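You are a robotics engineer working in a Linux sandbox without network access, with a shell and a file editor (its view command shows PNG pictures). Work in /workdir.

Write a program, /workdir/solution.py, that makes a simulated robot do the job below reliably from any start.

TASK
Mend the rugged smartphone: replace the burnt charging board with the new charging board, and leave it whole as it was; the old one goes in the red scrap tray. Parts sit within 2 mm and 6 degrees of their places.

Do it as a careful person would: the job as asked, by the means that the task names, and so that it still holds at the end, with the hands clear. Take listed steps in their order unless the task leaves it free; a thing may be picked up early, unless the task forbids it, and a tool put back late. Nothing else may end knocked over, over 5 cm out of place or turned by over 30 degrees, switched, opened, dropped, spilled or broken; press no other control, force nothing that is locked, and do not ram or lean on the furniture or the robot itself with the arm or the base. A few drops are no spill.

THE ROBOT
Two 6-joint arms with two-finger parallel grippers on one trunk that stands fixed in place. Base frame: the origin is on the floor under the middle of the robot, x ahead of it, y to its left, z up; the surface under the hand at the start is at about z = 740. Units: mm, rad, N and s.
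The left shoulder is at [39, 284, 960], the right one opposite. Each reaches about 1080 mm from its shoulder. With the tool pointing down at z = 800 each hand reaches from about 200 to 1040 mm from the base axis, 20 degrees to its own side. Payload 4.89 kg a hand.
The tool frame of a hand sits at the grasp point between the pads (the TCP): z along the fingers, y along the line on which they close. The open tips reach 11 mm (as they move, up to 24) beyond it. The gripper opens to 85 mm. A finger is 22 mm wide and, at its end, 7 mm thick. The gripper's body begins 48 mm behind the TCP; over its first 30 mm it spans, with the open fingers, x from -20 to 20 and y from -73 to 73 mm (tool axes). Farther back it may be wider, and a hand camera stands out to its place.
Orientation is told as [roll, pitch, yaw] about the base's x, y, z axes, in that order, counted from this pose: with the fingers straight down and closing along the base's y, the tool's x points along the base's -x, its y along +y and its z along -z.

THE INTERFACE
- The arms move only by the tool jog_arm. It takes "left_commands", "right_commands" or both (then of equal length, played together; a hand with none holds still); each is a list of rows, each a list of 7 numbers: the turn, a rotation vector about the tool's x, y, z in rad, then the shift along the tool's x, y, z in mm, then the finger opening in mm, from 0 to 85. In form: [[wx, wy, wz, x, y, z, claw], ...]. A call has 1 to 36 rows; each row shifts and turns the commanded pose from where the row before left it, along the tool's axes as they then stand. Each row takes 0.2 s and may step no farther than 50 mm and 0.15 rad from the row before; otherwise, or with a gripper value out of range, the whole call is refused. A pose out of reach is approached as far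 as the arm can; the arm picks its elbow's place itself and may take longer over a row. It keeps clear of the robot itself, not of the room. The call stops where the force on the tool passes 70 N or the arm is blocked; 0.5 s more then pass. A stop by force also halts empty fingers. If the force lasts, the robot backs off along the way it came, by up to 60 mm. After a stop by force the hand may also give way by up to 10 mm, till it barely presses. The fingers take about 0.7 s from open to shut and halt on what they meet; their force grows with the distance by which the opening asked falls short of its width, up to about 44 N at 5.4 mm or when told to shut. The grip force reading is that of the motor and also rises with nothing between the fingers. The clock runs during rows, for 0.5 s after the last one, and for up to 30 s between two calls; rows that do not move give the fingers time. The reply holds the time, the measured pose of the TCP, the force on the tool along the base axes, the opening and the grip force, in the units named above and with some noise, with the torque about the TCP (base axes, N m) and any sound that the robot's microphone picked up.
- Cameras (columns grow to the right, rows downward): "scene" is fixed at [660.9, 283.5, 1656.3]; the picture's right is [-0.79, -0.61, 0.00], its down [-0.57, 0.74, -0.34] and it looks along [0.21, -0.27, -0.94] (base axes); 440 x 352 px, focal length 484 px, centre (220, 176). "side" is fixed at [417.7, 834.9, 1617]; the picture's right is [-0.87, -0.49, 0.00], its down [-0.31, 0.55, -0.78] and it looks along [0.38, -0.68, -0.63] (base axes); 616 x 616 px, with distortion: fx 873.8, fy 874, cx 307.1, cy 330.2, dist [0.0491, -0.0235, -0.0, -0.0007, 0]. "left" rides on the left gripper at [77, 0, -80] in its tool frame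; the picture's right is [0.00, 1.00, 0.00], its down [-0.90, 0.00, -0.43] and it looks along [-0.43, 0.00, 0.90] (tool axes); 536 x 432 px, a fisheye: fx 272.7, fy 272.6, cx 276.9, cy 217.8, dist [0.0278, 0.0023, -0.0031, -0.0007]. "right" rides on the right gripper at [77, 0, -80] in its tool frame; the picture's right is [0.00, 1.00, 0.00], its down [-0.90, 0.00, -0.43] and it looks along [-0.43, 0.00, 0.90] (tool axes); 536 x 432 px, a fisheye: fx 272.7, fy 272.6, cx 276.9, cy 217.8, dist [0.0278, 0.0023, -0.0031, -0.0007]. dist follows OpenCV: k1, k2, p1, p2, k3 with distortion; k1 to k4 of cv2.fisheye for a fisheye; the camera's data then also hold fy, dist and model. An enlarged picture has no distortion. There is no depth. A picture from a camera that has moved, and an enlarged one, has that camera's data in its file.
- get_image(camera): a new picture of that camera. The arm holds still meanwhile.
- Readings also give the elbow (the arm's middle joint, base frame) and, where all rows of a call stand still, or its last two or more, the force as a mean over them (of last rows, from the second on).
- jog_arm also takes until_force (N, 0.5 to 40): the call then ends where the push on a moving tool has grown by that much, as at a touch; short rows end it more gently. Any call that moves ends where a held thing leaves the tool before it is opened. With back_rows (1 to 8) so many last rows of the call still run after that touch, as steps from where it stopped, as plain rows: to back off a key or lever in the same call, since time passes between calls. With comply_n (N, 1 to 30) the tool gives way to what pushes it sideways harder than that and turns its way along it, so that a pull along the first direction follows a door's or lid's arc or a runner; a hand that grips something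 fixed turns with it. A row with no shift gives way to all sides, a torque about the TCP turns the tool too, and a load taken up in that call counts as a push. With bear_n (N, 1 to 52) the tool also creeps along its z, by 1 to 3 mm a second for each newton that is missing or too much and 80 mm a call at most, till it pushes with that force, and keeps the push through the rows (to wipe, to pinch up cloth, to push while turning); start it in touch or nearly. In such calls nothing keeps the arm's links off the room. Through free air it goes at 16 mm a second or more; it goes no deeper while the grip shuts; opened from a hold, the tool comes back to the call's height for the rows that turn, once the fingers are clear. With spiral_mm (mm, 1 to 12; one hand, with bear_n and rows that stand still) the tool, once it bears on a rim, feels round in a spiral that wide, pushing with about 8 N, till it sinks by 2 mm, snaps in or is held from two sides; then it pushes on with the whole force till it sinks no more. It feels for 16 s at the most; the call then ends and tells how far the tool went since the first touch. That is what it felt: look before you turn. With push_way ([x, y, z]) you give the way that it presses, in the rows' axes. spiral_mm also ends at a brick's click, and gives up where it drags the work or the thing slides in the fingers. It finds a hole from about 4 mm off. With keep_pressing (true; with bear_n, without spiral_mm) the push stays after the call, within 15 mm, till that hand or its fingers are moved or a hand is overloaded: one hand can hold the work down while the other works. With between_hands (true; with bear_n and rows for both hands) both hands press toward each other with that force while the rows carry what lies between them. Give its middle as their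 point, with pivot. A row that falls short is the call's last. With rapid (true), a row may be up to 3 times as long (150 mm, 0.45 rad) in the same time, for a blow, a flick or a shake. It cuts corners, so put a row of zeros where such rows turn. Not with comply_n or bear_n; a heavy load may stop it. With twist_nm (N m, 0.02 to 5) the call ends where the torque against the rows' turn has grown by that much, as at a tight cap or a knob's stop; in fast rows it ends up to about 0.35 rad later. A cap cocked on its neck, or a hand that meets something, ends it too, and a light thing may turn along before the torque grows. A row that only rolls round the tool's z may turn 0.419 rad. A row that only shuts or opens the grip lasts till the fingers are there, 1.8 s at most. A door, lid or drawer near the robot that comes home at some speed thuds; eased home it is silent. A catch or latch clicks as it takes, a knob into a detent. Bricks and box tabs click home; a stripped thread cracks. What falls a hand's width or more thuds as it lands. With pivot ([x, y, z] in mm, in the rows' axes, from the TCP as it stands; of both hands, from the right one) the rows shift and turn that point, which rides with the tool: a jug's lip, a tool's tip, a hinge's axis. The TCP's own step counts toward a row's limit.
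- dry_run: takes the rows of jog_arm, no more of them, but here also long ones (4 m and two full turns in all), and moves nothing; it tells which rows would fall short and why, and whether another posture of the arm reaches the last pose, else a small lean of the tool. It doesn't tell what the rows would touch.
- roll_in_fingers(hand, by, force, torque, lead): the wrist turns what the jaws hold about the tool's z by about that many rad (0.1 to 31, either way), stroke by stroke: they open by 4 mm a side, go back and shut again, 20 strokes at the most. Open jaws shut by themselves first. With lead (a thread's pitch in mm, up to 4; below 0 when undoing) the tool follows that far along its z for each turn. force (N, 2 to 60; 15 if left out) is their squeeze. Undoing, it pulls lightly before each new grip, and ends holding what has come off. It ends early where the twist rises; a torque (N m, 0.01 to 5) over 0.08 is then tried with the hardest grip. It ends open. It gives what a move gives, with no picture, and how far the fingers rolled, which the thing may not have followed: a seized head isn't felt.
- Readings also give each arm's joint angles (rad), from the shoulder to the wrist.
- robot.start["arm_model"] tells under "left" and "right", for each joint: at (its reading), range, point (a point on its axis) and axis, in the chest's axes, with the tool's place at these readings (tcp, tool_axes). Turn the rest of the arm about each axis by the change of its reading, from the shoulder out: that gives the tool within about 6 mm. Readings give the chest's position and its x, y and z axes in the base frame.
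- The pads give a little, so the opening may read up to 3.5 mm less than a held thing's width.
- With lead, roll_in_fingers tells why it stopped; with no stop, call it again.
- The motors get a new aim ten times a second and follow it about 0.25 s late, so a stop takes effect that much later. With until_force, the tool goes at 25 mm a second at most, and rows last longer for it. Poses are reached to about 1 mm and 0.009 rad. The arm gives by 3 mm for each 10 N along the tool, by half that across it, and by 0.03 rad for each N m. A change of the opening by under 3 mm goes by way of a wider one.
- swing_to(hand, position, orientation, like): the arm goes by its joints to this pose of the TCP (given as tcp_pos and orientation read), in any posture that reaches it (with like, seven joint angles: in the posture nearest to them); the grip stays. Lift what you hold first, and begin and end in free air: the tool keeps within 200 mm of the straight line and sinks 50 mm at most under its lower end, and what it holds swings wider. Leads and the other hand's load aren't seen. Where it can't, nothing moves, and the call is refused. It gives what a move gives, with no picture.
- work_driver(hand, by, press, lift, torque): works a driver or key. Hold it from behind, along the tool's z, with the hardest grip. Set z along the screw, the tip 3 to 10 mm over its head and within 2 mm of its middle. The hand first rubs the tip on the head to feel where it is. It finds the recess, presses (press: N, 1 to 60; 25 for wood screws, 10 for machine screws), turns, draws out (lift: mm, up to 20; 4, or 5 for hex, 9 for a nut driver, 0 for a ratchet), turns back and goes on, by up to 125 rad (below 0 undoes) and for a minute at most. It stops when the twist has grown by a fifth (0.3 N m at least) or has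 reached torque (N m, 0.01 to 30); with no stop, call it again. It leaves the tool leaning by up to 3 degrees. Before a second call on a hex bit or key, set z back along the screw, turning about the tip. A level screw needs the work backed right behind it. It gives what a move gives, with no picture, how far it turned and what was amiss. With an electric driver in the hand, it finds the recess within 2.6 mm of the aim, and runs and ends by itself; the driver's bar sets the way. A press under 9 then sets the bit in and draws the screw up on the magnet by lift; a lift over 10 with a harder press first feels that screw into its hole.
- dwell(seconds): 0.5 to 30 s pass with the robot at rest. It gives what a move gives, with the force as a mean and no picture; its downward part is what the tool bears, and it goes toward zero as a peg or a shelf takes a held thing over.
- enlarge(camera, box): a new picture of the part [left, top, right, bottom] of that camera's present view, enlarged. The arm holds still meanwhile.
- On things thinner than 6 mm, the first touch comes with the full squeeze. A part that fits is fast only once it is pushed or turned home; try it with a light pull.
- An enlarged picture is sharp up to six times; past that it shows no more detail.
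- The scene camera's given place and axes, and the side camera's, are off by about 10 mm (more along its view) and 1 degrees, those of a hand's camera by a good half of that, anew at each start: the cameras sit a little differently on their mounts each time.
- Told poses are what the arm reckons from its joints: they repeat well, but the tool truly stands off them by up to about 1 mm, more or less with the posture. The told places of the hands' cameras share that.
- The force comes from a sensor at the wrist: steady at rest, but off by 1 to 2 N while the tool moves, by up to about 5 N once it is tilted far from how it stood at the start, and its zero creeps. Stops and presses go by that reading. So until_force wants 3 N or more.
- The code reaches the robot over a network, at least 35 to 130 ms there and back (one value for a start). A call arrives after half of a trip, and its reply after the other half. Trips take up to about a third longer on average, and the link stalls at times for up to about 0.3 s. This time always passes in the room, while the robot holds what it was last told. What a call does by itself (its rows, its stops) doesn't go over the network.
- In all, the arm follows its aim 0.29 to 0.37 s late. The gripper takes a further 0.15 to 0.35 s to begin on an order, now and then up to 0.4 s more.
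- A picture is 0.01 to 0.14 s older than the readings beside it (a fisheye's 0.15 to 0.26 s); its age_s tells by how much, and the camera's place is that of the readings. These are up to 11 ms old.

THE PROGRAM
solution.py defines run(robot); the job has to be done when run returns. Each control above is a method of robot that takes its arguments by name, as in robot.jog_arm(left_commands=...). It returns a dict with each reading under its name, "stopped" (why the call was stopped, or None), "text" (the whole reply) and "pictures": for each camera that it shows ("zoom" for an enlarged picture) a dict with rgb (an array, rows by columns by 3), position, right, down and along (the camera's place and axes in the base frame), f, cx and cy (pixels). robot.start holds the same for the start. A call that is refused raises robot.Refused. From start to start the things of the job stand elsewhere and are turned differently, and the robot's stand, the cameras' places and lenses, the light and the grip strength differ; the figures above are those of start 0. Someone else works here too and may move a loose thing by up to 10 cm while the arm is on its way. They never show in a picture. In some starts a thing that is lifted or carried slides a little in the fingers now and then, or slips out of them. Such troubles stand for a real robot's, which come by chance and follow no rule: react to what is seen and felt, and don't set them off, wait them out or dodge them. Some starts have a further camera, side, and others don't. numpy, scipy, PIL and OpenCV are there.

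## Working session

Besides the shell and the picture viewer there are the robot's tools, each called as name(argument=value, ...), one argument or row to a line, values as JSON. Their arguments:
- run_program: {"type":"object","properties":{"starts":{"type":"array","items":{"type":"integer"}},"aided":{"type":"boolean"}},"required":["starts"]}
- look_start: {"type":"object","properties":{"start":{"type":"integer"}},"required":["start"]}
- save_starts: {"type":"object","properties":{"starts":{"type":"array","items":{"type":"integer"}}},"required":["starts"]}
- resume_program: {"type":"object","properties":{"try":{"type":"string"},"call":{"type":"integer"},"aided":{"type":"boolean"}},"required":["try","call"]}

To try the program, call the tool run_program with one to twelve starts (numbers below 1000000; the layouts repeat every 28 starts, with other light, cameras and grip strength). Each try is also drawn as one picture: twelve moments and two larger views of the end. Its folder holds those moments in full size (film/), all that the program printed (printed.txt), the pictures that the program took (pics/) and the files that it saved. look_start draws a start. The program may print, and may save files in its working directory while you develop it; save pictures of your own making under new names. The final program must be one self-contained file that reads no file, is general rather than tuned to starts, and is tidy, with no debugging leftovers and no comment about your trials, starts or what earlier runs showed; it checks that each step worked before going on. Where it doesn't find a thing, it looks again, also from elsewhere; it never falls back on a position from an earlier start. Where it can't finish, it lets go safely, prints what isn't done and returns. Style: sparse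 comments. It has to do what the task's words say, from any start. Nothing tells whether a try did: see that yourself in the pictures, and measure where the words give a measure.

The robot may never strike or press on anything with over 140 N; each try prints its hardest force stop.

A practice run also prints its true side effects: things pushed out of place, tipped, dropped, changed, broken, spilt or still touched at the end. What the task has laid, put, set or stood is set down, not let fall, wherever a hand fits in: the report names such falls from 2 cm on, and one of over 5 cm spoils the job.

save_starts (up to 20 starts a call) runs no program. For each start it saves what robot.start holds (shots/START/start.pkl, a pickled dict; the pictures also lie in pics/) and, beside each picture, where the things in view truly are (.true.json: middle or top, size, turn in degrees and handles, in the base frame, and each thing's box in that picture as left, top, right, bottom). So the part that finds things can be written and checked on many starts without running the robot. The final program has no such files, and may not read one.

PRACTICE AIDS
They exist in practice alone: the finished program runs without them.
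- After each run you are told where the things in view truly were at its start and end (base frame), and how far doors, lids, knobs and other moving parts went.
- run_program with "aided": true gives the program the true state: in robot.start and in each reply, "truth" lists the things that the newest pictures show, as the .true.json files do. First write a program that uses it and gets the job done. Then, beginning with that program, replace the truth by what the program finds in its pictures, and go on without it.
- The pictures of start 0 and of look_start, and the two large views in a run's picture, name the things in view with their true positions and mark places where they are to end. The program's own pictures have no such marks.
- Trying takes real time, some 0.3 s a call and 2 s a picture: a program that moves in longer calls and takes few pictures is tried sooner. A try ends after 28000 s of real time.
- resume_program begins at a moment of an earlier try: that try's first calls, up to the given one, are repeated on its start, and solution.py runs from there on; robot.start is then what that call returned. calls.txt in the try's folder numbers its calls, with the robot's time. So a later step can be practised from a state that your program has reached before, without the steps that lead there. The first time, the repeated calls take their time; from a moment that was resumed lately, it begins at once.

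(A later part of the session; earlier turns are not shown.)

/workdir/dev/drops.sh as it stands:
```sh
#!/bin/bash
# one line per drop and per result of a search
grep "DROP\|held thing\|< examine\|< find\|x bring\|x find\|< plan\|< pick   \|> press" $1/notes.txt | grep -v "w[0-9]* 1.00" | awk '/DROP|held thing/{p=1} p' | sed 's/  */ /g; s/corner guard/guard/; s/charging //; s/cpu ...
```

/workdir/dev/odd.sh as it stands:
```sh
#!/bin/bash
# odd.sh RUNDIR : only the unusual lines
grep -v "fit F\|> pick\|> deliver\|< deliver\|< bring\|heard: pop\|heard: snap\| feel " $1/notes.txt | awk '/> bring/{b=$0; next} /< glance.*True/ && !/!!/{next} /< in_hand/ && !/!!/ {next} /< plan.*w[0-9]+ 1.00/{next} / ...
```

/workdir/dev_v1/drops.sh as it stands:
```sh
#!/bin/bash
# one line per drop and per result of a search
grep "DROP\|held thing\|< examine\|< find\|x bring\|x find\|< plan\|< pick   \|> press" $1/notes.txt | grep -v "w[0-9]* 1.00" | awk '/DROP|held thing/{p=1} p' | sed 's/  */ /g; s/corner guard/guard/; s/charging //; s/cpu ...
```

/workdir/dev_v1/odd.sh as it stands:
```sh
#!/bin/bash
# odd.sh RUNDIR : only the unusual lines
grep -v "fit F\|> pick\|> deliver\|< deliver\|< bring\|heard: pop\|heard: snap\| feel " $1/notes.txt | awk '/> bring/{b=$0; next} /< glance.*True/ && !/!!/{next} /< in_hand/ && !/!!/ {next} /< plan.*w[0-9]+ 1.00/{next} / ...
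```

run_program(
  starts=[1,2,4,5,6,8,10,12,14,16,18,23],
  aided=true,
)

```text
start 1: the program ran to its end; ended at 1010 s after 547 calls; force stops 0; side effects: none; picture: runs/028_start1/film.png
truly, at the start (base frame, mm): charging board middle [706.0, 1.0, 753.0], turned -82.0 degrees; back cover middle [837.0, 100.0, 774.0], turned -90.0 degrees; rugged phone frame middle [837.0, 100.0, 763.0], turned -90.0 degrees; camera module middle [878.0, 112.0, 768.0], turned -90.0 degrees; corner guard middle [897.0, 123.0, 774.0], turned -90.0 degrees; corner guard middle [897.0, 77.0, 774.0], turned -90.0 degrees; corner guard middle [777.0, 123.0, 774.0], turned -90.0 degrees; corner guard middle [777.0, 77.0, 774.0], turned -90.0 degrees; red scrap tray top [962.0, -70.0, 744.0], turned -90.0 degrees; yellow lead middle [731.0, -467.0, 742.0]; cover rest middle [797.0, 345.0, 745.0], turned -90.0 degrees; spares rest middle [706.0, 1.0, 745.0], turned -82.0 degrees; pin block middle [872.0, -90.0, 745.0], turned -90.0 degrees; yellow small plug middle [849.0, -444.0, 744.0], turned -90.0 degrees; yellow wide plug middle [849.0, -492.0, 744.0], turned -90.0 degrees
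truly, at the end (base frame, mm): phone battery middle [831.0, 100.0, 761.0], turned -90.0 degrees; charging board middle [788.0, 100.0, 762.0], turned -90.0 degrees; back cover middle [837.0, 100.0, 774.0], turned -90.0 degrees; rugged phone frame middle [837.0, 100.0, 763.0], turned -90.0 degrees; main board middle [876.0, 100.0, 761.0], turned -90.0 degrees; camera module middle [878.0, 112.0, 768.0], turned -90.0 degrees; loudspeaker middle [784.0, 100.0, 766.0], turned -90.0 degrees; link cable middle [830.0, 95.0, 767.0], turned -90.0 degrees; corner guard middle [897.0, 123.0, 774.0], turned -91.0 degrees; corner guard middle [897.0, 77.0, 774.0], turned -90.0 degrees; corner guard middle [777.0, 123.0, 774.0], turned -90.0 degrees; corner guard middle [777.0, 77.0, 774.0], turned -90.0 degrees; burnt charging board middle [962.0, -70.0, 746.0], turned -100.0 degrees; red scrap tray top [962.0, -70.0, 744.0], turned -90.0 degrees; scrap tray middle [962.0, -70.0, 752.0], turned -90.0 degrees; leaflet middle [1121.0, 49.0, 873.0], turned -89.0 degrees
Done: the new charging board is in, the phone is closed and the burnt board is in the scrap tray.
calls 547 t 1010.3 cpu 151 drops 1

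start 2: the program ran to its end; ended at 884 s after 505 calls; force stops 0; side effects: none; picture: runs/028_start2/film.png
truly, at the start (base frame, mm): charging board middle [715.0, 37.0, 753.0], turned -59.0 degrees; back cover middle [837.0, 150.0, 774.0], turned -90.0 degrees; rugged phone frame middle [837.0, 150.0, 763.0], turned -90.0 degrees; camera module middle [878.0, 162.0, 768.0], turned -90.0 degrees; corner guard middle [897.0, 173.0, 774.0], turned -90.0 degrees; corner guard middle [897.0, 127.0, 774.0], turned -90.0 degrees; corner guard middle [777.0, 173.0, 774.0], turned -90.0 degrees; corner guard middle [777.0, 127.0, 774.0], turned -90.0 degrees; red scrap tray top [962.0, -20.0, 744.0], turned -90.0 degrees; cover rest middle [797.0, 395.0, 745.0], turned -90.0 degrees; spares rest middle [715.0, 37.0, 745.0], turned -59.0 degrees; pin block middle [872.0, -40.0, 745.0], turned -90.0 degrees
truly, at the end (base frame, mm): phone battery middle [831.0, 150.0, 761.0], turned -90.0 degrees; charging board middle [788.0, 150.0, 762.0], turned -91.0 degrees; back cover middle [837.0, 150.0, 774.0], turned -90.0 degrees; rugged phone frame middle [837.0, 150.0, 763.0], turned -90.0 degrees; main board middle [876.0, 150.0, 761.0], turned -90.0 degrees; camera module middle [878.0, 162.0, 768.0], turned -90.0 degrees; loudspeaker middle [784.0, 150.0, 766.0], turned 90.0 degrees; link cable middle [830.0, 145.0, 767.0], turned -90.0 degrees; corner guard middle [897.0, 173.0, 774.0], turned -93.0 degrees; corner guard middle [897.0, 127.0, 774.0], turned -90.0 degrees; corner guard middle [777.0, 173.0, 774.0], turned -90.0 degrees; corner guard middle [777.0, 127.0, 774.0], turned -90.0 degrees; burnt charging board middle [961.0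, -20.0, 746.0], turned -89.0 degrees; red scrap tray top [962.0, -20.0, 744.0], turned -90.0 degrees; scrap tray middle [962.0, -20.0, 752.0], turned -90.0 degrees; pin block middle [872.0, -40.0, 745.0], turned -90.0 degrees
Done: the new charging board is in, the phone is closed and the burnt board is in the scrap tray.
calls 505 t 883.9 cpu 109 drops 4

start 4: the program ran to its end; ended at 548 s after 362 calls; force stops 0; side effects: none; picture: runs/028_start4/film.png
truly, at the start (base frame, mm): charging board middle [604.0, -20.0, 753.0], turned -95.0 degrees; back cover middle [787.0, 50.0, 774.0], turned -90.0 degrees; rugged phone frame middle [787.0, 50.0, 763.0], turned -90.0 degrees; camera module middle [828.0, 62.0, 768.0], turned -90.0 degrees; corner guard middle [847.0, 73.0, 774.0], turned -90.0 degrees; corner guard middle [847.0, 27.0, 774.0], turned -90.0 degrees; corner guard middle [727.0, 73.0, 774.0], turned -90.0 degrees; corner guard middle [727.0, 27.0, 774.0], turned -90.0 degrees; red scrap tray top [723.0, -183.0, 744.0], turned 23.0 degrees; scrap tray middle [723.0, -183.0, 752.0], turned 23.0 degrees; pin block middle [822.0, -140.0, 745.0], turned -90.0 degrees; cover rest middle [747.0, 295.0, 745.0], turned -90.0 degrees; yellow small plug middle [799.0, -494.0, 744.0], turned -90.0 degrees; yellow lead middle [681.0, -517.0, 742.0]; loan phone middle [926.0, -455.0, 773.0], turned -90.0 degrees; spares rest middle [604.0, -20.0, 745.0], turned -95.0 degrees
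truly, at the end (base frame, mm): phone battery middle [781.0, 50.0, 761.0], turned -90.0 degrees; charging board middle [738.0, 50.0, 762.0], turned -91.0 degrees; back cover middle [787.0, 50.0, 774.0], turned -90.0 degrees; rugged phone frame middle [787.0, 50.0, 763.0], turned -90.0 degrees; main board middle [826.0, 50.0, 761.0], turned -90.0 degrees; camera module middle [828.0, 62.0, 768.0], turned -90.0 degrees; loudspeaker middle [734.0, 50.0, 766.0], turned -90.0 degrees; link cable middle [780.0, 45.0, 767.0], turned -90.0 degrees; corner guard middle [847.0, 73.0, 774.0], turned -90.0 degrees; corner guard middle [847.0, 27.0, 774.0], turned -90.0 degrees; corner guard middle [727.0, 73.0, 774.0], turned -90.0 degrees; corner guard middle [727.0, 27.0, 774.0], turned -90.0 degrees; burnt charging board middle [723.0, -183.0, 746.0], turned -106.0 degrees; red scrap tray top [723.0, -183.0, 744.0], turned 23.0 degrees; leaflet middle [1072.0, 38.0, 873.0], turned -97.0 degrees; pin block middle [822.0, -140.0, 745.0], turned -90.0 degrees
Done: the new charging board is in, the phone is closed and the burnt board is in the scrap tray.
calls 362 t 547.7 cpu 25 drops 0

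start 5: the program ran to its end; ended at 949 s after 580 calls; force stops 0; side effects: none; picture: runs/028_start5/film.png
truly, at the start (base frame, mm): charging board middle [709.0, 16.0, 753.0], turned -55.0 degrees; back cover middle [837.0, 100.0, 774.0], turned -90.0 degrees; rugged phone frame middle [837.0, 100.0, 763.0], turned -90.0 degrees; camera module middle [878.0, 112.0, 768.0], turned -90.0 degrees; corner guard middle [897.0, 123.0, 774.0], turned -90.0 degrees; corner guard middle [897.0, 77.0, 774.0], turned -90.0 degrees; corner guard middle [777.0, 123.0, 774.0], turned -90.0 degrees; corner guard middle [777.0, 77.0, 774.0], turned -90.0 degrees; red scrap tray top [962.0, -70.0, 744.0], turned -90.0 degrees; spares rest middle [709.0, 16.0, 745.0], turned -55.0 degrees; cover rest middle [797.0, 345.0, 745.0], turned -90.0 degrees; pin block middle [872.0, -90.0, 745.0], turned -90.0 degrees
truly, at the end (base frame, mm): phone battery middle [831.0, 100.0, 761.0], turned -90.0 degrees; charging board middle [788.0, 100.0, 762.0], turned -89.0 degrees; back cover middle [837.0, 100.0, 774.0], turned -90.0 degrees; rugged phone frame middle [837.0, 100.0, 763.0], turned -90.0 degrees; main board middle [876.0, 100.0, 761.0], turned -90.0 degrees; camera module middle [878.0, 112.0, 768.0], turned -90.0 degrees; loudspeaker middle [784.0, 100.0, 766.0], turned -89.0 degrees; link cable middle [830.0, 95.0, 767.0], turned -90.0 degrees; corner guard middle [897.0, 123.0, 774.0], turned -90.0 degrees; corner guard middle [897.0, 77.0, 774.0], turned -91.0 degrees; corner guard middle [777.0, 123.0, 774.0], turned -90.0 degrees; corner guard middle [777.0, 77.0, 774.0], turned -90.0 degrees; burnt charging board middle [962.0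, -70.0, 746.0], turned -120.0 degrees; red scrap tray top [962.0, -70.0, 744.0], turned -90.0 degrees; scrap tray middle [962.0, -70.0, 752.0], turned -90.0 degrees; pin block middle [872.0, -90.0, 745.0], turned -90.0 degrees
Done: the new charging board is in, the phone is closed and the burnt board is in the scrap tray.
calls 580 t 949.0 cpu 115 drops 4

start 6: the program ran to its end; ended at 1117 s after 414 calls; force stops 0; side effects: none; picture: runs/028_start6/film.png
truly, at the start (base frame, mm): charging board middle [780.0, -72.0, 753.0], turned -126.0 degrees; back cover middle [837.0, 50.0, 774.0], turned -90.0 degrees; rugged phone frame middle [837.0, 50.0, 763.0], turned -90.0 degrees; camera module middle [878.0, 62.0, 768.0], turned -90.0 degrees; corner guard middle [897.0, 73.0, 774.0], turned -90.0 degrees; corner guard middle [897.0, 27.0, 774.0], turned -90.0 degrees; corner guard middle [777.0, 73.0, 774.0], turned -90.0 degrees; corner guard middle [777.0, 27.0, 774.0], turned -90.0 degrees; red scrap tray top [670.0, -71.0, 744.0], turned 55.0 degrees; scrap tray middle [670.0, -71.0, 752.0], turned 55.0 degrees; cover rest middle [797.0, 295.0, 745.0], turned -90.0 degrees; spares rest middle [780.0, -72.0, 745.0], turned -126.0 degrees; pin block middle [872.0, -140.0, 745.0], turned -90.0 degrees; yellow lead middle [731.0, -517.0, 742.0]; yellow small plug middle [849.0, -494.0, 744.0], turned -90.0 degrees; yellow wide plug middle [849.0, -542.0, 744.0], turned -90.0 degrees
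truly, at the end (base frame, mm): phone battery middle [831.0, 50.0, 761.0], turned -90.0 degrees; charging board middle [780.0, -72.0, 753.0], turned -126.0 degrees; back cover middle [797.0, 295.0, 756.0], turned -90.0 degrees; rugged phone frame middle [837.0, 50.0, 763.0], turned -90.0 degrees; main board middle [876.0, 50.0, 761.0], turned -90.0 degrees; camera module middle [878.0, 62.0, 768.0], turned -90.0 degrees; loudspeaker middle [806.0, 153.0, 743.0], turned -90.0 degrees; link cable middle [883.0, 174.0, 742.0], turned -90.0 degrees; corner guard middle [872.0, -120.0, 751.0], turned -90.0 degrees; corner guard middle [872.0, -80.0, 751.0], turned -90.0 degrees; corner guard middle [872.0, -200.0, 751.0], turned -120.0 degrees; corner guard middle [873.0, -160.0, 751.0], turned -110.0 degrees; red scrap tray top [670.0, -71.0, 744.0], turned 55.0 degrees; pin block middle [872.0, -140.0, 745.0], turned -90.0 degrees; spares rest middle [780.0, -72.0, 745.0], turned -126.0 degrees; leaflet middle [1096.0, 125.0, 873.0], turned -78.0 degrees
Stopped: the fingers cannot get at the burnt charging board.
Not done: take out the burnt charging board, put in the new charging board, put in the loudspeaker, put in the link cable, put in the back cover, put in the corner guard 4, put in the corner guard 3, put in the corner guard 2, put in the corner guard 1.
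calls 414 t 1117.1 cpu 424 drops 1

start 8: the program ran to its end; ended at 912 s after 517 calls; force stops 0; side effects: none; picture: runs/028_start8/film.png
truly, at the start (base frame, mm): charging board middle [727.0, 8.0, 753.0], turned -87.0 degrees; back cover middle [787.0, 150.0, 774.0], turned -90.0 degrees; rugged phone frame middle [787.0, 150.0, 763.0], turned -90.0 degrees; camera module middle [828.0, 162.0, 768.0], turned -90.0 degrees; corner guard middle [847.0, 173.0, 774.0], turned -90.0 degrees; corner guard middle [847.0, 127.0, 774.0], turned -90.0 degrees; corner guard middle [727.0, 173.0, 774.0], turned -90.0 degrees; corner guard middle [727.0, 127.0, 774.0], turned -90.0 degrees; red scrap tray top [912.0, -20.0, 744.0], turned -90.0 degrees; cover rest middle [747.0, 395.0, 745.0], turned -90.0 degrees; spares rest middle [727.0, 8.0, 745.0], turned -87.0 degrees; pin block middle [822.0, -40.0, 745.0], turned -90.0 degrees
truly, at the end (base frame, mm): phone battery middle [781.0, 150.0, 761.0], turned -90.0 degrees; charging board middle [738.0, 150.0, 762.0], turned -91.0 degrees; back cover middle [787.0, 149.0, 774.0], turned -90.0 degrees; rugged phone frame middle [787.0, 150.0, 763.0], turned -90.0 degrees; main board middle [826.0, 150.0, 761.0], turned -90.0 degrees; camera module middle [828.0, 162.0, 768.0], turned -90.0 degrees; loudspeaker middle [734.0, 150.0, 766.0], turned -90.0 degrees; link cable middle [780.0, 145.0, 767.0], turned -90.0 degrees; corner guard middle [847.0, 173.0, 774.0], turned -91.0 degrees; corner guard middle [847.0, 127.0, 774.0], turned -90.0 degrees; corner guard middle [727.0, 173.0, 774.0], turned -90.0 degrees; corner guard middle [727.0, 127.0, 774.0], turned -90.0 degrees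; burnt charging board middle [912.0, -20.0, 746.0], turned -89.0 degrees; red scrap tray top [912.0, -20.0, 744.0], turned -90.0 degrees; scrap tray middle [912.0, -20.0, 752.0], turned -90.0 degrees; pin block middle [822.0, -40.0, 745.0], turned -90.0 degrees
Done: the new charging board is in, the phone is closed and the burnt board is in the scrap tray.
calls 517 t 911.9 cpu 118 drops 1

start 10: the program ran to its end; ended at 753 s after 432 calls; force stops 0; side effects: none; picture: runs/028_start10/film.png
truly, at the start (base frame, mm): charging board middle [657.0, 33.0, 753.0], turned -66.0 degrees; back cover middle [837.0, 100.0, 774.0], turned -90.0 degrees; rugged phone frame middle [837.0, 100.0, 763.0], turned -90.0 degrees; camera module middle [878.0, 112.0, 768.0], turned -90.0 degrees; corner guard middle [897.0, 123.0, 774.0], turned -90.0 degrees; corner guard middle [897.0, 77.0, 774.0], turned -90.0 degrees; corner guard middle [777.0, 123.0, 774.0], turned -90.0 degrees; corner guard middle [777.0, 77.0, 774.0], turned -90.0 degrees; red scrap tray top [962.0, -70.0, 744.0], turned -90.0 degrees; cover rest middle [797.0, 345.0, 745.0], turned -90.0 degrees; spares rest middle [657.0, 33.0, 745.0], turned -66.0 degrees
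truly, at the end (base frame, mm): phone battery middle [831.0, 100.0, 761.0], turned -90.0 degrees; charging board middle [788.0, 100.0, 762.0], turned -91.0 degrees; back cover middle [837.0, 100.0, 774.0], turned -90.0 degrees; rugged phone frame middle [837.0, 100.0, 763.0], turned -90.0 degrees; main board middle [876.0, 100.0, 761.0], turned -90.0 degrees; camera module middle [878.0, 112.0, 768.0], turned -90.0 degrees; link cable middle [830.0, 95.0, 767.0], turned -90.0 degrees; corner guard middle [897.0, 123.0, 774.0], turned -91.0 degrees; corner guard middle [897.0, 77.0, 774.0], turned -90.0 degrees; corner guard middle [777.0, 123.0, 774.0], turned -90.0 degrees; corner guard middle [777.0, 77.0, 774.0], turned -90.0 degrees; burnt charging board middle [963.0, -70.0, 746.0], turned -110.0 degrees; red scrap tray top [962.0, -70.0, 744.0], turned -90.0 degrees; scrap tray middle [962.0, -70.0, 752.0], turned -90.0 degrees; pin block middle [872.0, -91.0, 745.0], turned -90.0 degrees; leaflet middle [1159.0, 30.0, 873.0], turned -96.0 degrees
Done: the new charging board is in, the phone is closed and the burnt board is in the scrap tray.
calls 432 t 752.7 cpu 92 drops 3

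start 12: the program ran to its end; ended at 912 s after 514 calls; force stops 0; side effects: none; picture: runs/028_start12/film.png
truly, at the start (base frame, mm): charging board middle [728.0, -101.0, 753.0], turned -96.0 degrees; back cover middle [837.0, 50.0, 774.0], turned -90.0 degrees; rugged phone frame middle [837.0, 50.0, 763.0], turned -90.0 degrees; camera module middle [878.0, 62.0, 768.0], turned -90.0 degrees; corner guard middle [897.0, 73.0, 774.0], turned -90.0 degrees; corner guard middle [897.0, 27.0, 774.0], turned -90.0 degrees; corner guard middle [777.0, 73.0, 774.0], turned -90.0 degrees; corner guard middle [777.0, 27.0, 774.0], turned -90.0 degrees; red scrap tray top [962.0, -120.0, 744.0], turned -90.0 degrees; cover rest middle [797.0, 295.0, 745.0], turned -90.0 degrees; spares rest middle [728.0, -101.0, 745.0], turned -96.0 degrees; yellow lead middle [731.0, -517.0, 742.0]; pin block middle [872.0, -140.0, 745.0], turned -90.0 degrees
truly, at the end (base frame, mm): phone battery middle [831.0, 50.0, 761.0], turned -90.0 degrees; charging board middle [788.0, 50.0, 762.0], turned -90.0 degrees; back cover middle [837.0, 50.0, 774.0], turned -90.0 degrees; rugged phone frame middle [837.0, 50.0, 763.0], turned -90.0 degrees; main board middle [876.0, 50.0, 761.0], turned -90.0 degrees; camera module middle [878.0, 62.0, 768.0], turned -90.0 degrees; loudspeaker middle [784.0, 50.0, 766.0], turned -91.0 degrees; link cable middle [830.0, 45.0, 767.0], turned -90.0 degrees; corner guard middle [897.0, 73.0, 774.0], turned -91.0 degrees; corner guard middle [897.0, 27.0, 774.0], turned -90.0 degrees; corner guard middle [777.0, 73.0, 774.0], turned -90.0 degrees; corner guard middle [777.0, 27.0, 774.0], turned -89.0 degrees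; burnt charging board middle [961.0, -120.0, 746.0], turned -119.0 degrees; red scrap tray top [962.0, -120.0, 744.0], turned -90.0 degrees; scrap tray middle [962.0, -120.0, 752.0], turned -90.0 degrees; pin block middle [872.0, -141.0, 745.0], turned -90.0 degrees
Done: the new charging board is in, the phone is closed and the burnt board is in the scrap tray.
calls 514 t 911.6 cpu 137 drops 4

start 14: the program ran to its end; ended at 1340 s after 662 calls; force stops 0; side effects: none; picture: runs/028_start14/film.png
truly, at the start (base frame, mm): charging board middle [799.0, -73.0, 753.0], turned -66.0 degrees; back cover middle [837.0, 100.0, 774.0], turned -90.0 degrees; rugged phone frame middle [837.0, 100.0, 763.0], turned -90.0 degrees; camera module middle [878.0, 112.0, 768.0], turned -90.0 degrees; corner guard middle [897.0, 123.0, 774.0], turned -90.0 degrees; corner guard middle [897.0, 77.0, 774.0], turned -90.0 degrees; corner guard middle [777.0, 123.0, 774.0], turned -90.0 degrees; corner guard middle [777.0, 77.0, 774.0], turned -90.0 degrees; red scrap tray top [962.0, -70.0, 744.0], turned -90.0 degrees; cover rest middle [797.0, 345.0, 745.0], turned -90.0 degrees; yellow lead middle [731.0, -467.0, 742.0]; spares rest middle [799.0, -73.0, 745.0], turned -66.0 degrees; yellow small plug middle [849.0, -444.0, 744.0], turned -90.0 degrees; pin block middle [872.0, -90.0, 745.0], turned -90.0 degrees; yellow wide plug middle [849.0, -492.0, 744.0], turned -90.0 degrees; loan phone middle [976.0, -405.0, 773.0], turned -90.0 degrees
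truly, at the end (base frame, mm): phone battery middle [831.0, 100.0, 761.0], turned -90.0 degrees; charging board middle [788.0, 100.0, 762.0], turned -91.0 degrees; back cover middle [838.0, 99.0, 774.0], turned -90.0 degrees; rugged phone frame middle [837.0, 100.0, 763.0], turned -90.0 degrees; main board middle [876.0, 100.0, 761.0], turned -90.0 degrees; camera module middle [878.0, 112.0, 768.0], turned -90.0 degrees; loudspeaker middle [784.0, 100.0, 766.0], turned -90.0 degrees; link cable middle [830.0, 95.0, 767.0], turned -90.0 degrees; corner guard middle [897.0, 123.0, 774.0], turned -90.0 degrees; corner guard middle [897.0, 77.0, 774.0], turned -90.0 degrees; corner guard middle [777.0, 123.0, 774.0], turned -90.0 degrees; corner guard middle [777.0, 77.0, 774.0], turned -90.0 degrees; burnt charging board middle [962.0, -70.0, 746.0], turned -99.0 degrees; red scrap tray top [962.0, -70.0, 744.0], turned -90.0 degrees; scrap tray middle [962.0, -70.0, 752.0], turned -90.0 degrees; pin block middle [872.0, -91.0, 745.0], turned -90.0 degrees
Done: the new charging board is in, the phone is closed and the burnt board is in the scrap tray.
calls 662 t 1340.2 cpu 265 drops 4

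start 16: the program ran to its end; ended at 734 s after 432 calls; force stops 0; side effects: none; picture: runs/028_start16/film.png
truly, at the start (base frame, mm): charging board middle [729.0, -54.0, 753.0], turned -84.0 degrees; back cover middle [837.0, 100.0, 774.0], turned -90.0 degrees; rugged phone frame middle [837.0, 100.0, 763.0], turned -90.0 degrees; camera module middle [878.0, 112.0, 768.0], turned -90.0 degrees; corner guard middle [897.0, 123.0, 774.0], turned -90.0 degrees; corner guard middle [897.0, 77.0, 774.0], turned -90.0 degrees; corner guard middle [777.0, 123.0, 774.0], turned -90.0 degrees; corner guard middle [777.0, 77.0, 774.0], turned -90.0 degrees; red scrap tray top [962.0, -70.0, 744.0], turned -90.0 degrees; spares rest middle [729.0, -54.0, 745.0], turned -84.0 degrees; yellow lead middle [731.0, -467.0, 742.0]; cover rest middle [797.0, 345.0, 745.0], turned -90.0 degrees
truly, at the end (base frame, mm): phone battery middle [831.0, 100.0, 761.0], turned -90.0 degrees; charging board middle [788.0, 100.0, 762.0], turned -91.0 degrees; back cover middle [837.0, 99.0, 774.0], turned -90.0 degrees; rugged phone frame middle [837.0, 100.0, 763.0], turned -90.0 degrees; main board middle [876.0, 100.0, 761.0], turned -90.0 degrees; camera module middle [878.0, 112.0, 768.0], turned -90.0 degrees; loudspeaker middle [784.0, 100.0, 766.0], turned -90.0 degrees; link cable middle [830.0, 95.0, 767.0], turned -90.0 degrees; corner guard middle [897.0, 123.0, 774.0], turned -90.0 degrees; corner guard middle [897.0, 77.0, 774.0], turned -90.0 degrees; corner guard middle [777.0, 123.0, 774.0], turned -90.0 degrees; corner guard middle [777.0, 77.0, 774.0], turned -90.0 degrees; burnt charging board middle [962.0, -70.0, 746.0],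 turned -99.0 degrees; red scrap tray top [962.0, -70.0, 744.0], turned -90.0 degrees; scrap tray middle [962.0, -70.0, 752.0], turned -90.0 degrees; leaflet middle [1123.0, 75.0, 873.0], turned -88.0 degrees
Done: the new charging board is in, the phone is closed and the burnt board is in the scrap tray.
calls 432 t 734.3 cpu 64 drops 1

start 18: the program ran to its end; ended at 1204 s after 639 calls; force stops 0; side effects: none; picture: runs/028_start18/film.png
truly, at the start (base frame, mm): charging board middle [604.0, -9.0, 753.0], turned -74.0 degrees; back cover middle [737.0, 100.0, 774.0], turned -90.0 degrees; rugged phone frame middle [737.0, 100.0, 763.0], turned -90.0 degrees; camera module middle [778.0, 112.0, 768.0], turned -90.0 degrees; corner guard middle [797.0, 123.0, 774.0], turned -90.0 degrees; corner guard middle [797.0, 77.0, 774.0], turned -90.0 degrees; corner guard middle [677.0, 123.0, 774.0], turned -90.0 degrees; corner guard middle [677.0, 77.0, 774.0], turned -90.0 degrees; red scrap tray top [862.0, -70.0, 744.0], turned -90.0 degrees; cover rest middle [697.0, 345.0, 745.0], turned -90.0 degrees; spares rest middle [604.0, -9.0, 745.0], turned -74.0 degrees; pin block middle [772.0, -90.0, 745.0], turned -90.0 degrees; yellow lead middle [631.0, -467.0, 742.0]; scrap tray middle [862.0, -70.0, 752.0], turned -90.0 degrees
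truly, at the end (base frame, mm): phone battery middle [731.0, 100.0, 761.0], turned -90.0 degrees; charging board middle [688.0, 100.0, 762.0], turned -90.0 degrees; back cover middle [737.0, 100.0, 774.0], turned -90.0 degrees; rugged phone frame middle [737.0, 100.0, 763.0], turned -90.0 degrees; main board middle [776.0, 100.0, 761.0], turned -90.0 degrees; camera module middle [778.0, 112.0, 768.0], turned -90.0 degrees; loudspeaker middle [684.0, 100.0, 766.0], turned -90.0 degrees; link cable middle [730.0, 95.0, 767.0], turned -90.0 degrees; corner guard middle [797.0, 123.0, 774.0], turned -91.0 degrees; corner guard middle [797.0, 77.0, 774.0], turned -91.0 degrees; corner guard middle [677.0, 123.0, 774.0], turned -90.0 degrees; corner guard middle [677.0, 77.0, 774.0], turned -91.0 degrees; burnt charging board middle [863.0, -71.0, 746.0], turned -89.0 degrees; red scrap tray top [862.0, -70.0, 744.0], turned -90.0 degrees; scrap tray middle [862.0, -70.0, 752.0], turned -90.0 degrees; pin block middle [772.0, -90.0, 745.0], turned -90.0 degrees
Done: the new charging board is in, the phone is closed and the burnt board is in the scrap tray.
calls 639 t 1204.4 cpu 176 drops 4

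start 23: the program ran to its end; ended at 1003 s after 530 calls; force stops 0; side effects: none; picture: runs/028_start23/film.png
truly, at the start (base frame, mm): charging board middle [719.0, 0.0, 753.0], turned -84.0 degrees; back cover middle [837.0, 100.0, 774.0], turned -90.0 degrees; rugged phone frame middle [837.0, 100.0, 763.0], turned -90.0 degrees; camera module middle [878.0, 112.0, 768.0], turned -90.0 degrees; corner guard middle [897.0, 123.0, 774.0], turned -90.0 degrees; corner guard middle [897.0, 77.0, 774.0], turned -90.0 degrees; corner guard middle [777.0, 123.0, 774.0], turned -90.0 degrees; corner guard middle [777.0, 77.0, 774.0], turned -90.0 degrees; red scrap tray top [962.0, -70.0, 744.0], turned -90.0 degrees; spares rest middle [719.0, 0.0, 745.0], turned -84.0 degrees; cover rest middle [797.0, 345.0, 745.0], turned -90.0 degrees; pin block middle [872.0, -90.0, 745.0], turned -90.0 degrees
truly, at the end (base frame, mm): phone battery middle [831.0, 100.0, 761.0], turned -90.0 degrees; charging board middle [788.0, 100.0, 762.0], turned -91.0 degrees; back cover middle [837.0, 100.0, 774.0], turned -90.0 degrees; rugged phone frame middle [837.0, 100.0, 763.0], turned -90.0 degrees; main board middle [876.0, 100.0, 761.0], turned -90.0 degrees; camera module middle [878.0, 112.0, 768.0], turned -90.0 degrees; loudspeaker middle [784.0, 100.0, 766.0], turned -90.0 degrees; link cable middle [830.0, 95.0, 767.0], turned -90.0 degrees; corner guard middle [897.0, 123.0, 774.0], turned -90.0 degrees; corner guard middle [897.0, 77.0, 774.0], turned -90.0 degrees; corner guard middle [777.0, 123.0, 774.0], turned -90.0 degrees; corner guard middle [777.0, 77.0, 774.0], turned -90.0 degrees; burnt charging board middle [962.0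, -71.0, 746.0], turned -99.0 degrees; red scrap tray top [962.0, -70.0, 744.0], turned -90.0 degrees; scrap tray middle [962.0, -70.0, 752.0], turned -90.0 degrees; pin block middle [872.0, -90.0, 745.0], turned -90.0 degrees
Done: the new charging board is in, the phone is closed and the burnt board is in the scrap tray.
calls 530 t 1002.7 cpu 145 drops 2
```

```bash
cd /workdir; for s in 2 10; do echo "=== $s"; dev/drops.sh runs/028_start$s 170; grep "feel loudspeaker" runs/028_start$s/notes.txt | cut -c1-150;  grep "glance loudspeaker" runs/028_start$s/notes.txt | cut -c1-190; done
```

```text
=== 2
214 #### DROP new board row 2 of 14
226 < examine F([712.5 36.2 750.0|1 -0 31] sh0.92 sc106) [712.5 36.2 750.0|1 -0 31] err [-0.5, 0.1, -0.5] true [713.0, 36.0, 753.0] yaw 31.0 tilt 0 (mine 31 1) 
226 < find [712.5 36.2 750.0|1 -0 31] err [-0.5, 0.1, -0.5] true [713.0, 36.0, 753.0] yaw 31.0 tilt 0 (mine 31 1) 
259 #### DROP loudspeaker row 1 of 12
271 < examine F([817.1 52.3 738.9|0 -0 -0] sh0.99 sc230) [817.1 52.3 738.9|0 -0 -0] err [0.1, 0.2, -1.6] true [817.0, 52.0, 743.0] yaw 0.0 tilt 0 (mine -0 1) 
271 < find [817.1 52.3 738.9|0 -0 -0] err [0.1, 0.2, -1.6] true [817.0, 52.0, 743.0] yaw 0.0 tilt 0 (mine -0 1) 
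276 #### DROP loudspeaker row 6 of 12
288 < examine F([772.5 82.0 739.1|0 -0 61] sh0.93 sc206) [772.5 82.0 739.1|0 -0 61] err [-0.5, -0.0, -1.4] true [773.0, 82.0, 743.0] yaw 241.0 tilt 0 (mine 61 0) 
288 < find [772.5 82.0 739.1|0 -0 61] err [-0.5, -0.0, -1.4] true [773.0, 82.0, 743.0] yaw 241.0 tilt 0 (mine 61 0) 
290 < plan loudspeaker (G([-12.0 0.0 25.3|0 0 0] w26 0.45) P(mat) [788.5 35.0 0.0|0 0 0]) 
317 #### DROP loudspeaker row 0 of 12
329 < examine F([788.5 33.4 739.2|0 1 0] sh0.99 sc209) [788.5 33.4 739.2|0 1 0] err [0.5, 0.4, -1.3] true [788.0, 33.0, 743.0] yaw 180.0 tilt 0 (mine 0 1) 
329 < find [788.5 33.4 739.2|0 1 0] err [0.5, 0.4, -1.3] true [788.0, 33.0, 743.0] yaw 180.0 tilt 0 (mine 0 1) 
478 < examine F([896.9 173.7 771.8|1 0 -3] sh1.00 sc74) [896.9 173.7 771.8|1 0 -3] err [-0.1, 0.6, -1.7] true [897.0, 173.0, 775.0] yaw -3.0 tilt 0 (mine -3 1) 
478 > press guard 2
487 < examine F([897.1 173.1 771.3|-0 1 -2] sh0.99 sc68) [897.1 173.1 771.3|-0 1 -2] err [0.1, 0.1, -1.2] true [897.0, 173.0, 774.0] yaw -3.0 tilt 0 (mine -2 1) 
 169  298.8  443      feel loudspeaker True  dz 0.3 before [-0.18  0.11] after [-0.38  0.11] df [ 0.3 -0.5  0.1]
 304  564.0  846      feel loudspeaker True  dz -0.2 before [-0.2  -0.04] after [ 0.2  -0.34] df [-0.4 -0.2  0.9]
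 342  634.1  936      feel loudspeaker True snap dz -0.6 before [-0.24 -0.11] after [ 0.16 -0.11] df [ 1.2 -0.1 -0.2]
 156  279.2  421    < glance loudspeaker True [783.1 149.8 763.5|0 0 -0] err [-0.9, -0.2, -0.0] true [784.0, 150.0, 766.0] yaw 0.0 tilt 0 (mine -0 0) 
 173  303.6  450    < glance loudspeaker True [816.7 52.4 739.5|0 0 -0] err [-0.3, 0.4, -1.0] true [817.0, 52.0, 743.0] yaw 0.0 tilt 0 (mine -0 0) 
 250  445.2  646    < glance loudspeaker True [816.7 52.5 739.5|0 0 -0] err [-0.3, 0.5, -1.0] true [817.0, 52.0, 743.0] yaw 0.0 tilt 0 (mine -0 0) 
 308  568.7  850    < glance loudspeaker True [788.4 34.7 739.5|-0 0 -0] err [-0.6, -0.3, -1.0] true [789.0, 35.0, 743.0] yaw 180.0 tilt 0 (mine -0 0) 
 346  638.7  941    < glance loudspeaker True [782.9 149.7 763.4|-0 0 -0] err [-1.1, -0.3, -0.1] true [784.0, 150.0, 766.0] yaw 180.0 tilt 0 (mine -0 0) 
=== 10
176 #### DROP burnt board row 1 of 17
188 < examine F([790.0 98.8 762.3|-3 -14 8] sh0.90 sc139) [790.0 98.8 762.3|-3 -14 8] err [-0.6, -0.1, 0.7] true [790.0, 99.0, 764.0] yaw 9.0 tilt 8 (mine 8 15) 
188 < find [790.0 98.8 762.3|-3 -14 8] err [-0.6, -0.1, 0.7] true [790.0, 99.0, 764.0] yaw 9.0 tilt 8 (mine 8 15) 
190 < plan burnt board (G([8.6 0.0 24.2|0 -9 0] w26 0.70) P(scrap tray) [0.0 0.0 4.3|-22 -15 -108]) 
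210 < examine F([963.0 -70.6 744.2|-1 -2 -22] sh0.95 sc150) [963.0 -70.6 744.2|-1 -2 -22] err [-0.1, -0.5, 0.7] true [963.0, -70.0, 746.0] yaw -20.0 tilt 0 (mine -22 2) 
220 #### DROP new board row 2 of 14
232 < examine F([655.4 33.9 750.7|0 -0 22] sh0.94 sc108) [655.4 33.9 750.7|0 -0 22] err [-0.6, -0.1, 0.2] true [656.0, 34.0, 753.0] yaw 23.0 tilt 0 (mine 22 0) 
232 < find [655.4 33.9 750.7|0 -0 22] err [-0.6, -0.1, 0.2] true [656.0, 34.0, 753.0] yaw 23.0 tilt 0 (mine 22 0) 
238 #### DROP new board row 6 of 14
250 < examine F([717.3 62.8 740.3|1 0 12] sh0.87 sc106) [717.3 62.8 740.3|1 0 12] err [-0.7, -0.2, 0.8] true [718.0, 63.0, 742.0] yaw 12.0 tilt 0 (mine 12 1) 
250 < find [717.3 62.8 740.3|1 0 12] err [-0.7, -0.2, 0.8] true [718.0, 63.0, 742.0] yaw 12.0 tilt 0 (mine 12 1) 
252 < plan new board (G([0.0 0.0 24.6|0 0 0] w26 0.92) P(mat) [718.3 6.8 0.0|0 0 0]) 
 164  276.1  444      feel loudspeaker True  dz 0.3 before [-0.16 -0.14] after [-0.16 -0.24] df [-0.2  1.   0.4]
 303  567.1  898      feel loudspeaker True snap dz -0.4 before [-0.28 -0.07] after [ 0.12 -0.27] df [ 0.4  0.1 -1.1]
 151  256.4  420    < glance loudspeaker True [782.9 99.5 763.9|0 -0 -0] err [-1.1, -0.5, 0.4] true [784.0, 100.0, 766.0] yaw 0.0 tilt 0 (mine -0 0) 
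 168  280.9  451    < glance loudspeaker True [837.4 202.4 739.9|0 0 0] err [-0.6, -0.6, -0.6] true [838.0, 203.0, 743.0] yaw 0.0 tilt 0 (mine 0 0) 
 292  550.7  878    < glance loudspeaker True [837.2 202.1 739.9|0 0 0] err [-0.8, -0.9, -0.6] true [838.0, 203.0, 743.0] yaw 0.0 tilt 0 (mine 0 0) 
 307  571.9  904    < glance loudspeaker True [782.8 99.4 763.9|0 -0 -0] err [-1.3, -0.6, 0.4] true [784.0, 100.0, 766.0] yaw 0.0 tilt 0 (mine -0 0) 
```

```bash
cd /workdir && dev/odd.sh runs/028_start6 190 | sed -n '/DROP/,$p' | grep -v "< guesses" | head -70
```

```text
 181  296.1  440      #### DROP burnt charging board row 7 of 15
 183  300.7  444      x deliver Upset()
 183  300.7  444    > set_aside burnt charging board
 183  300.7  444    < set_aside    
 183  300.7  444    > find burnt charging board [704.5, -36.8, 792.7]
 187  306.8  457      < identify burnt charging board F([784.8 21.5 768.7|-92 91 47] sh0.68 sc-15)  !!err [63.9, 59.6, 16.3] true [721.0, -36.0, 751.0] yaw 54.0 tilt 90 (mine 89 123) cpu 1.4
 187  306.8  459      < identify burnt charging board F([762.6 30.6 770.0|8 73 17] sh0.72 sc14)  !!err [43.9, 66.8, 19.8] true [721.0, -36.0, 751.0] yaw 54.0 tilt 90 (mine 9 73) cpu 1.5
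 187  306.8  460      < identify burnt charging board F([773.4 35.3 760.9|-89 -50 -133] sh0.39 sc-36)  !!err [54.3, 72.7, 10.6] true [721.0, -36.0, 751.0] yaw 54.0 tilt 90 (mine -149 75) cpu
 187  306.8  462      < identify burnt charging board F([669.1 -114.3 763.8|-54 -167 -2] sh0.80 sc2)  !!err [-52.1, -78.2, 10.3] true [721.0, -36.0, 751.0] yaw 54.0 tilt 90 (mine -36 176) cp
 187  306.8  464      < identify burnt charging board F([630.3 -89.5 766.8|-154 -80 -18] sh0.62 sc-1)  !!err [-90.4, -53.0, 13.4] true [721.0, -36.0, 751.0] yaw 54.0 tilt 90 (mine -125 167) 
 187  306.8  467      < identify burnt charging board F([708.5 -55.0 764.4|82 -157 -6] sh0.57 sc-11)  !!err [-12.7, -18.9, 10.9] true [721.0, -36.0, 751.0] yaw 54.0 tilt 90 (mine 55 175) cpu
 187  306.8  467      > examine burnt charging board [762.6 30.6 770.0|8 73 17]
 193  332.3  503        < identify burnt charging board F([765.6 30.3 770.2|127 0 127] sh0.56 sc20)  !!err [47.1, 66.3, 19.2] true [721.0, -36.0, 751.0] yaw 54.0 tilt 90 (mine 180 90) cpu 6.
 193  332.3  503      < examine   [787.3 48.8 759.8|0 -0 -1] !!err [66.3, 84.8, 11.3] true [721.0, -36.0, 751.0] yaw 54.0 tilt 90 (mine -1 0) cpu 8.6
 193  332.3  503      > examine burnt charging board [669.1 -114.3 763.8|-54 -167 -2]
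 199  351.8  530        < identify burnt charging board F([664.9 -110.7 771.6|155 81 8] sh0.38 sc-10)  !!err [-55.8, -74.8, 18.1] true [721.0, -36.0, 751.0] yaw 54.0 tilt 90 (mine -125 173) 
 199  351.8  530      < examine   [787.3 48.8 759.8|0 -0 -1] !!err [66.3, 84.8, 11.3] true [721.0, -36.0, 751.0] yaw 54.0 tilt 90 (mine -1 0) cpu 7.3
 203  363.7  558      < identify burnt charging board F([790.7 31.5 771.8|161 -17 -7] sh0.32 sc-8)  !!err [69.4, 66.8, 18.4] true [721.0, -36.0, 751.0] yaw 54.0 tilt 90 (mine 168 162) cpu 1.
 203  363.7  560      < identify burnt charging board F([794.9 16.7 763.1|-72 -52 -48] sh0.64 sc-13)  !!err [73.6, 55.2, 12.3] true [721.0, -36.0, 751.0] yaw 54.0 tilt 90 (mine -82 85) cpu 1
 203  363.7  562      < identify burnt charging board F([785.2 24.6 764.9|-31 16 -82] sh0.34 sc-20)  !!err [65.5, 61.1, 16.0] true [721.0, -36.0, 751.0] yaw 54.0 tilt 90 (mine -87 32) cpu 1.
 203  363.7  565      < identify burnt charging board F([668.4 -113.3 764.9|54 171 4] sh0.81 sc12)  !!err [-52.5, -77.2, 11.4] true [721.0, -36.0, 751.0] yaw 54.0 tilt 90 (mine -35 178) cpu 
 203  363.7  568      < identify burnt charging board F([771.0 -83.1 749.2|46 154 34] sh0.85 sc-11)  !!err [50.9, -46.4, -4.0] true [721.0, -36.0, 751.0] yaw 54.0 tilt 90 (mine -31 152) cpu 
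 203  363.7  573      < identify burnt charging board F([630.3 -89.1 765.5|-157 -82 -11] sh0.69 sc1)  !!err [-90.5, -52.9, 12.0] true [721.0, -36.0, 751.0] yaw 54.0 tilt 90 (mine -125 172) c
 203  363.7  573      > examine burnt charging board [630.3 -89.1 765.5|-157 -82 -11]
 209  387.4  618        < identify burnt charging board F([627.2 -86.7 773.8|124 65 27] sh0.45 sc-6)  !!err [-92.4, -51.7, 20.9] true [721.0, -36.0, 751.0] yaw 54.0 tilt 90 (mine -126 137) c
 209  387.4  618      < examine   [787.3 48.8 759.8|0 -0 -1] !!err [66.3, 84.8, 11.3] true [721.0, -36.0, 751.0] yaw 54.0 tilt 90 (mine -1 0) cpu 7.4
 213  399.5  652      < identify burnt charging board F([784.3 15.7 771.2|-9 114 116] sh0.71 sc-11)  !!err [63.6, 54.2, 20.3] true [721.0, -36.0, 751.0] yaw 54.0 tilt 90 (mine 90 88) cpu 1.8
 213  399.5  662      < identify burnt charging board F([783.6 14.7 775.1|-74 -78 -73] sh0.60 sc15)  !!err [62.8, 53.1, 23.8] true [721.0, -36.0, 751.0] yaw 54.0 tilt 90 (mine -93 97) cpu 1.
 213  399.5  671      < identify burnt charging board F([777.6 10.8 775.6|-60 -63 -80] sh0.64 sc28)  !!err [56.7, 49.3, 25.1] true [721.0, -36.0, 751.0] yaw 54.0 tilt 90 (mine -93 79) cpu 1.
 213  399.5  680      < identify burnt charging board F([630.0 -88.7 764.6|158 82 4] sh0.81 sc7)  !!err [-90.8, -52.8, 11.1] true [721.0, -36.0, 751.0] yaw 54.0 tilt 90 (mine -125 177) cpu 1
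 213  399.5  685      < identify burnt charging board F([672.5 -29.1 764.2|82 -158 3] sh0.76 sc3)  !!err [-48.5, 6.8, 10.7] true [721.0, -36.0, 751.0] yaw 54.0 tilt 90 (mine 55 177) cpu 1.7
 213  399.5  689      < identify burnt charging board F([665.7 -114.3 765.4|-158 -82 -8] sh0.61 sc-3)  !!err [-55.1, -78.2, 11.9] true [721.0, -36.0, 751.0] yaw 54.0 tilt 90 (mine -125 175) 
 213  399.5  689      > examine burnt charging board [777.6 10.8 775.6|-60 -63 -80]
 219  425.7  727        < identify burnt charging board F([777.9 15.2 776.0|-1 -160 -77] sh0.39 sc-0)  !!err [56.8, 53.2, 23.4] true [721.0, -36.0, 751.0] yaw 54.0 tilt 90 (mine -3 129) cpu 
 219  425.7  727      < examine   [787.3 48.8 759.8|0 -0 -1] !!err [66.3, 84.8, 11.3] true [721.0, -36.0, 751.0] yaw 54.0 tilt 90 (mine -1 0) cpu 8.5
 219  425.7  727      > examine burnt charging board [783.6 14.7 775.1|-74 -78 -73]
 225  444.7  771        < identify burnt charging board F([784.1 19.1 777.2|-97 -97 -46] sh0.55 sc17)  !!err [63.1, 57.1, 24.6] true [721.0, -36.0, 751.0] yaw 54.0 tilt 90 (mine -90 129) cpu
 225  444.7  771      < examine   [787.3 48.8 759.8|0 -0 -1] !!err [66.3, 84.8, 11.3] true [721.0, -36.0, 751.0] yaw 54.0 tilt 90 (mine -1 0) cpu 9.1
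 229  460.1  791      < identify burnt charging board F([575.3 -56.2 745.9|4 177 -12] sh0.75 sc20)  !!err [-145.6, -20.5, -7.6] true [721.0, -36.0, 751.0] yaw 54.0 tilt 90 (mine -3 172) cpu 
 229  460.1  794      < identify burnt charging board F([568.5 -49.9 766.9|-178 -0 -15] sh0.75 sc-11)  !!err [-152.1, -13.9, 13.5] true [721.0, -36.0, 751.0] yaw 54.0 tilt 90 (mine -180 170)
 229  460.1  797      < identify burnt charging board F([582.8 -118.6 745.4|174 -3 4] sh0.49 sc4)  !!err [-138.1, -82.9, -8.1] true [721.0, -36.0, 751.0] yaw 54.0 tilt 90 (mine 178 173) cpu 
 229  460.1  801      < identify burnt charging board F([571.0 -121.5 759.3|176 -2 7] sh0.81 sc-6)  !!err [-149.8, -85.7, 5.8] true [721.0, -36.0, 751.0] yaw 54.0 tilt 90 (mine 179 174) cpu 
 229  460.1  806      < identify burnt charging board F([564.9 -46.1 778.5|0 172 -1] sh0.75 sc-10)  !!err [-155.7, -10.1, 25.0] true [721.0, -36.0, 751.0] yaw 54.0 tilt 90 (mine -0 172) cpu 
 229  460.1  810      < identify burnt charging board F([565.3 -12.0 779.4|-0 -177 0] sh0.66 sc-15)  !!err [-155.8, 24.0, 25.9] true [721.0, -36.0, 751.0] yaw 54.0 tilt 90 (mine -0 177) cpu 
 229  460.1  810      > examine burnt charging board [575.3 -56.2 745.9|4 177 -12]
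 235  486.4  841        < identify burnt charging board F([579.7 -55.5 748.8|121 -121 -12] sh0.39 sc-7)  !!err [-141.8, -19.6, -4.6] true [721.0, -36.0, 751.0] yaw 54.0 tilt 90 (mine 90 168)
 235  486.4  841      < examine   [787.3 48.8 759.8|0 -0 -1] !!err [66.3, 84.8, 11.3] true [721.0, -36.0, 751.0] yaw 54.0 tilt 90 (mine -1 0) cpu 7.0
 235  486.4  841      > examine burnt charging board [582.8 -118.6 745.4|174 -3 4]
 241  503.9  876        < identify burnt charging board F([583.5 -119.5 746.5|-1 -161 1] sh0.49 sc8)  !!err [-138.3, -83.5, -6.9] true [721.0, -36.0, 751.0] yaw 54.0 tilt 90 (mine -0 161) cp
 241  503.9  876      < examine   [787.3 48.8 759.8|0 -0 -1] !!err [66.3, 84.8, 11.3] true [721.0, -36.0, 751.0] yaw 54.0 tilt 90 (mine -1 0) cpu 7.5
 245  517.7  897      < identify burnt charging board F([762.5 -92.2 753.5|-89 27 -35] sh0.81 sc15)  !!err [43.0, -54.3, 2.5] true [721.0, -36.0, 751.0] yaw 54.0 tilt 90 (mine -138 91) cpu 1
 245  517.7  900      < identify burnt charging board F([754.0 -100.6 773.2|-73 22 -36] sh0.51 sc-14)  !!err [34.5, -62.6, 22.9] true [721.0, -36.0, 751.0] yaw 54.0 tilt 90 (mine -53 75) cpu
 245  517.7  902      < identify burnt charging board F([637.9 -124.0 765.6|159 82 -7] sh0.57 sc8)  !!err [-83.3, -88.1, 12.1] true [721.0, -36.0, 751.0] yaw 54.0 tilt 90 (mine -125 176) cpu
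 245  517.7  905      < identify burnt charging board F([624.3 -109.4 743.3|-113 26 -39] sh0.50 sc-26)  !!err [-95.1, -71.7, -8.7] true [721.0, -36.0, 751.0] yaw 54.0 tilt 90 (mine 177 112) 
 245  517.7  907      < identify burnt charging board F([647.1 -119.8 752.8|-83 27 -28] sh0.55 sc-10)  !!err [-72.4, -81.8, 2.0] true [721.0, -36.0, 751.0] yaw 54.0 tilt 90 (mine -32 86) cpu
 245  517.7  908      < identify burnt charging board F([696.1 -103.0 753.9|-85 -45 40] sh0.39 sc-30)  !!err [-26.9, -65.6, 2.8] true [721.0, -36.0, 751.0] yaw 54.0 tilt 90 (mine -93 93) cpu
 245  517.7  908      > examine burnt charging board [762.5 -92.2 753.5|-89 27 -35]
 251  542.2  944        < identify burnt charging board F([771.5 -83.9 747.0|-148 47 -14] sh0.70 sc-13)  !!err [51.2, -47.0, -6.2] true [721.0, -36.0, 751.0] yaw 54.0 tilt 90 (mine 145 154) 
 251  542.2  944      < examine   [787.3 48.8 759.8|0 -0 -1] !!err [66.3, 84.8, 11.3] true [721.0, -36.0, 751.0] yaw 54.0 tilt 90 (mine -1 0) cpu 7.8
 251  542.2  944      > examine burnt charging board [637.9 -124.0 765.6|159 82 -7]
 257  560.8  974        < identify burnt charging board F([637.7 -118.9 771.8|64 -123 25] sh0.62 sc19)  !!err [-84.4, -84.3, 19.0] true [721.0, -36.0, 751.0] yaw 54.0 tilt 90 (mine 55 136) c
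 257  560.8  974      < examine  F([637.7 -118.9 771.8|64 -123 25] sh0.62 sc19) [637.7 -118.9 771.8|64 -123 25] !!err [-84.4, -84.3, 19.0] true [721.0, -36.0, 751.0] yaw 54.0 tilt 90 (mine 5
 257  560.8  974    < find   [637.7 -118.9 771.8|64 -123 25] !!err [-84.4, -84.3, 19.0] true [721.0, -36.0, 751.0] yaw 54.0 tilt 90 (mine 55 136) cpu 137.5
 259  573.1  984      < free_spots burnt charging board ([722.7 -159.9 0.0|0 0 0] [737.7 -111.9 0.0|0 0 0] [707.7 26.1 0.0|0 0 0])  
 268  589.4 1001    < pick    
 268  589.4 1001    > examine burnt charging board [637.7 -118.9 771.8|64 -123 25]
 274  600.7 1022      < identify burnt charging board F([640.2 -117.5 773.3|57 -109 32] sh0.52 sc17)  !!err [-82.0, -83.3, 21.0] true [721.0, -36.0, 751.0] yaw 54.0 tilt 90 (mine 55 120) cpu
 274  600.7 1022    < examine   [637.7 -118.9 771.8|64 -123 25] !!err [-84.4, -84.3, 19.0] true [721.0, -36.0, 751.0] yaw 54.0 tilt 90 (mine 55 136) cpu 7.3
 274  600.7 1022    > find burnt charging board [637.7, -118.9, 771.8]
 278  614.2 1040      < identify burnt charging board F([717.5 -45.2 743.5|-90 -48 -102] sh0.69 sc-5)  !!err [-2.0, -7.3, -7.3] true [721.0, -36.0, 751.0] yaw 54.0 tilt 90 (mine -128 85) cpu
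```

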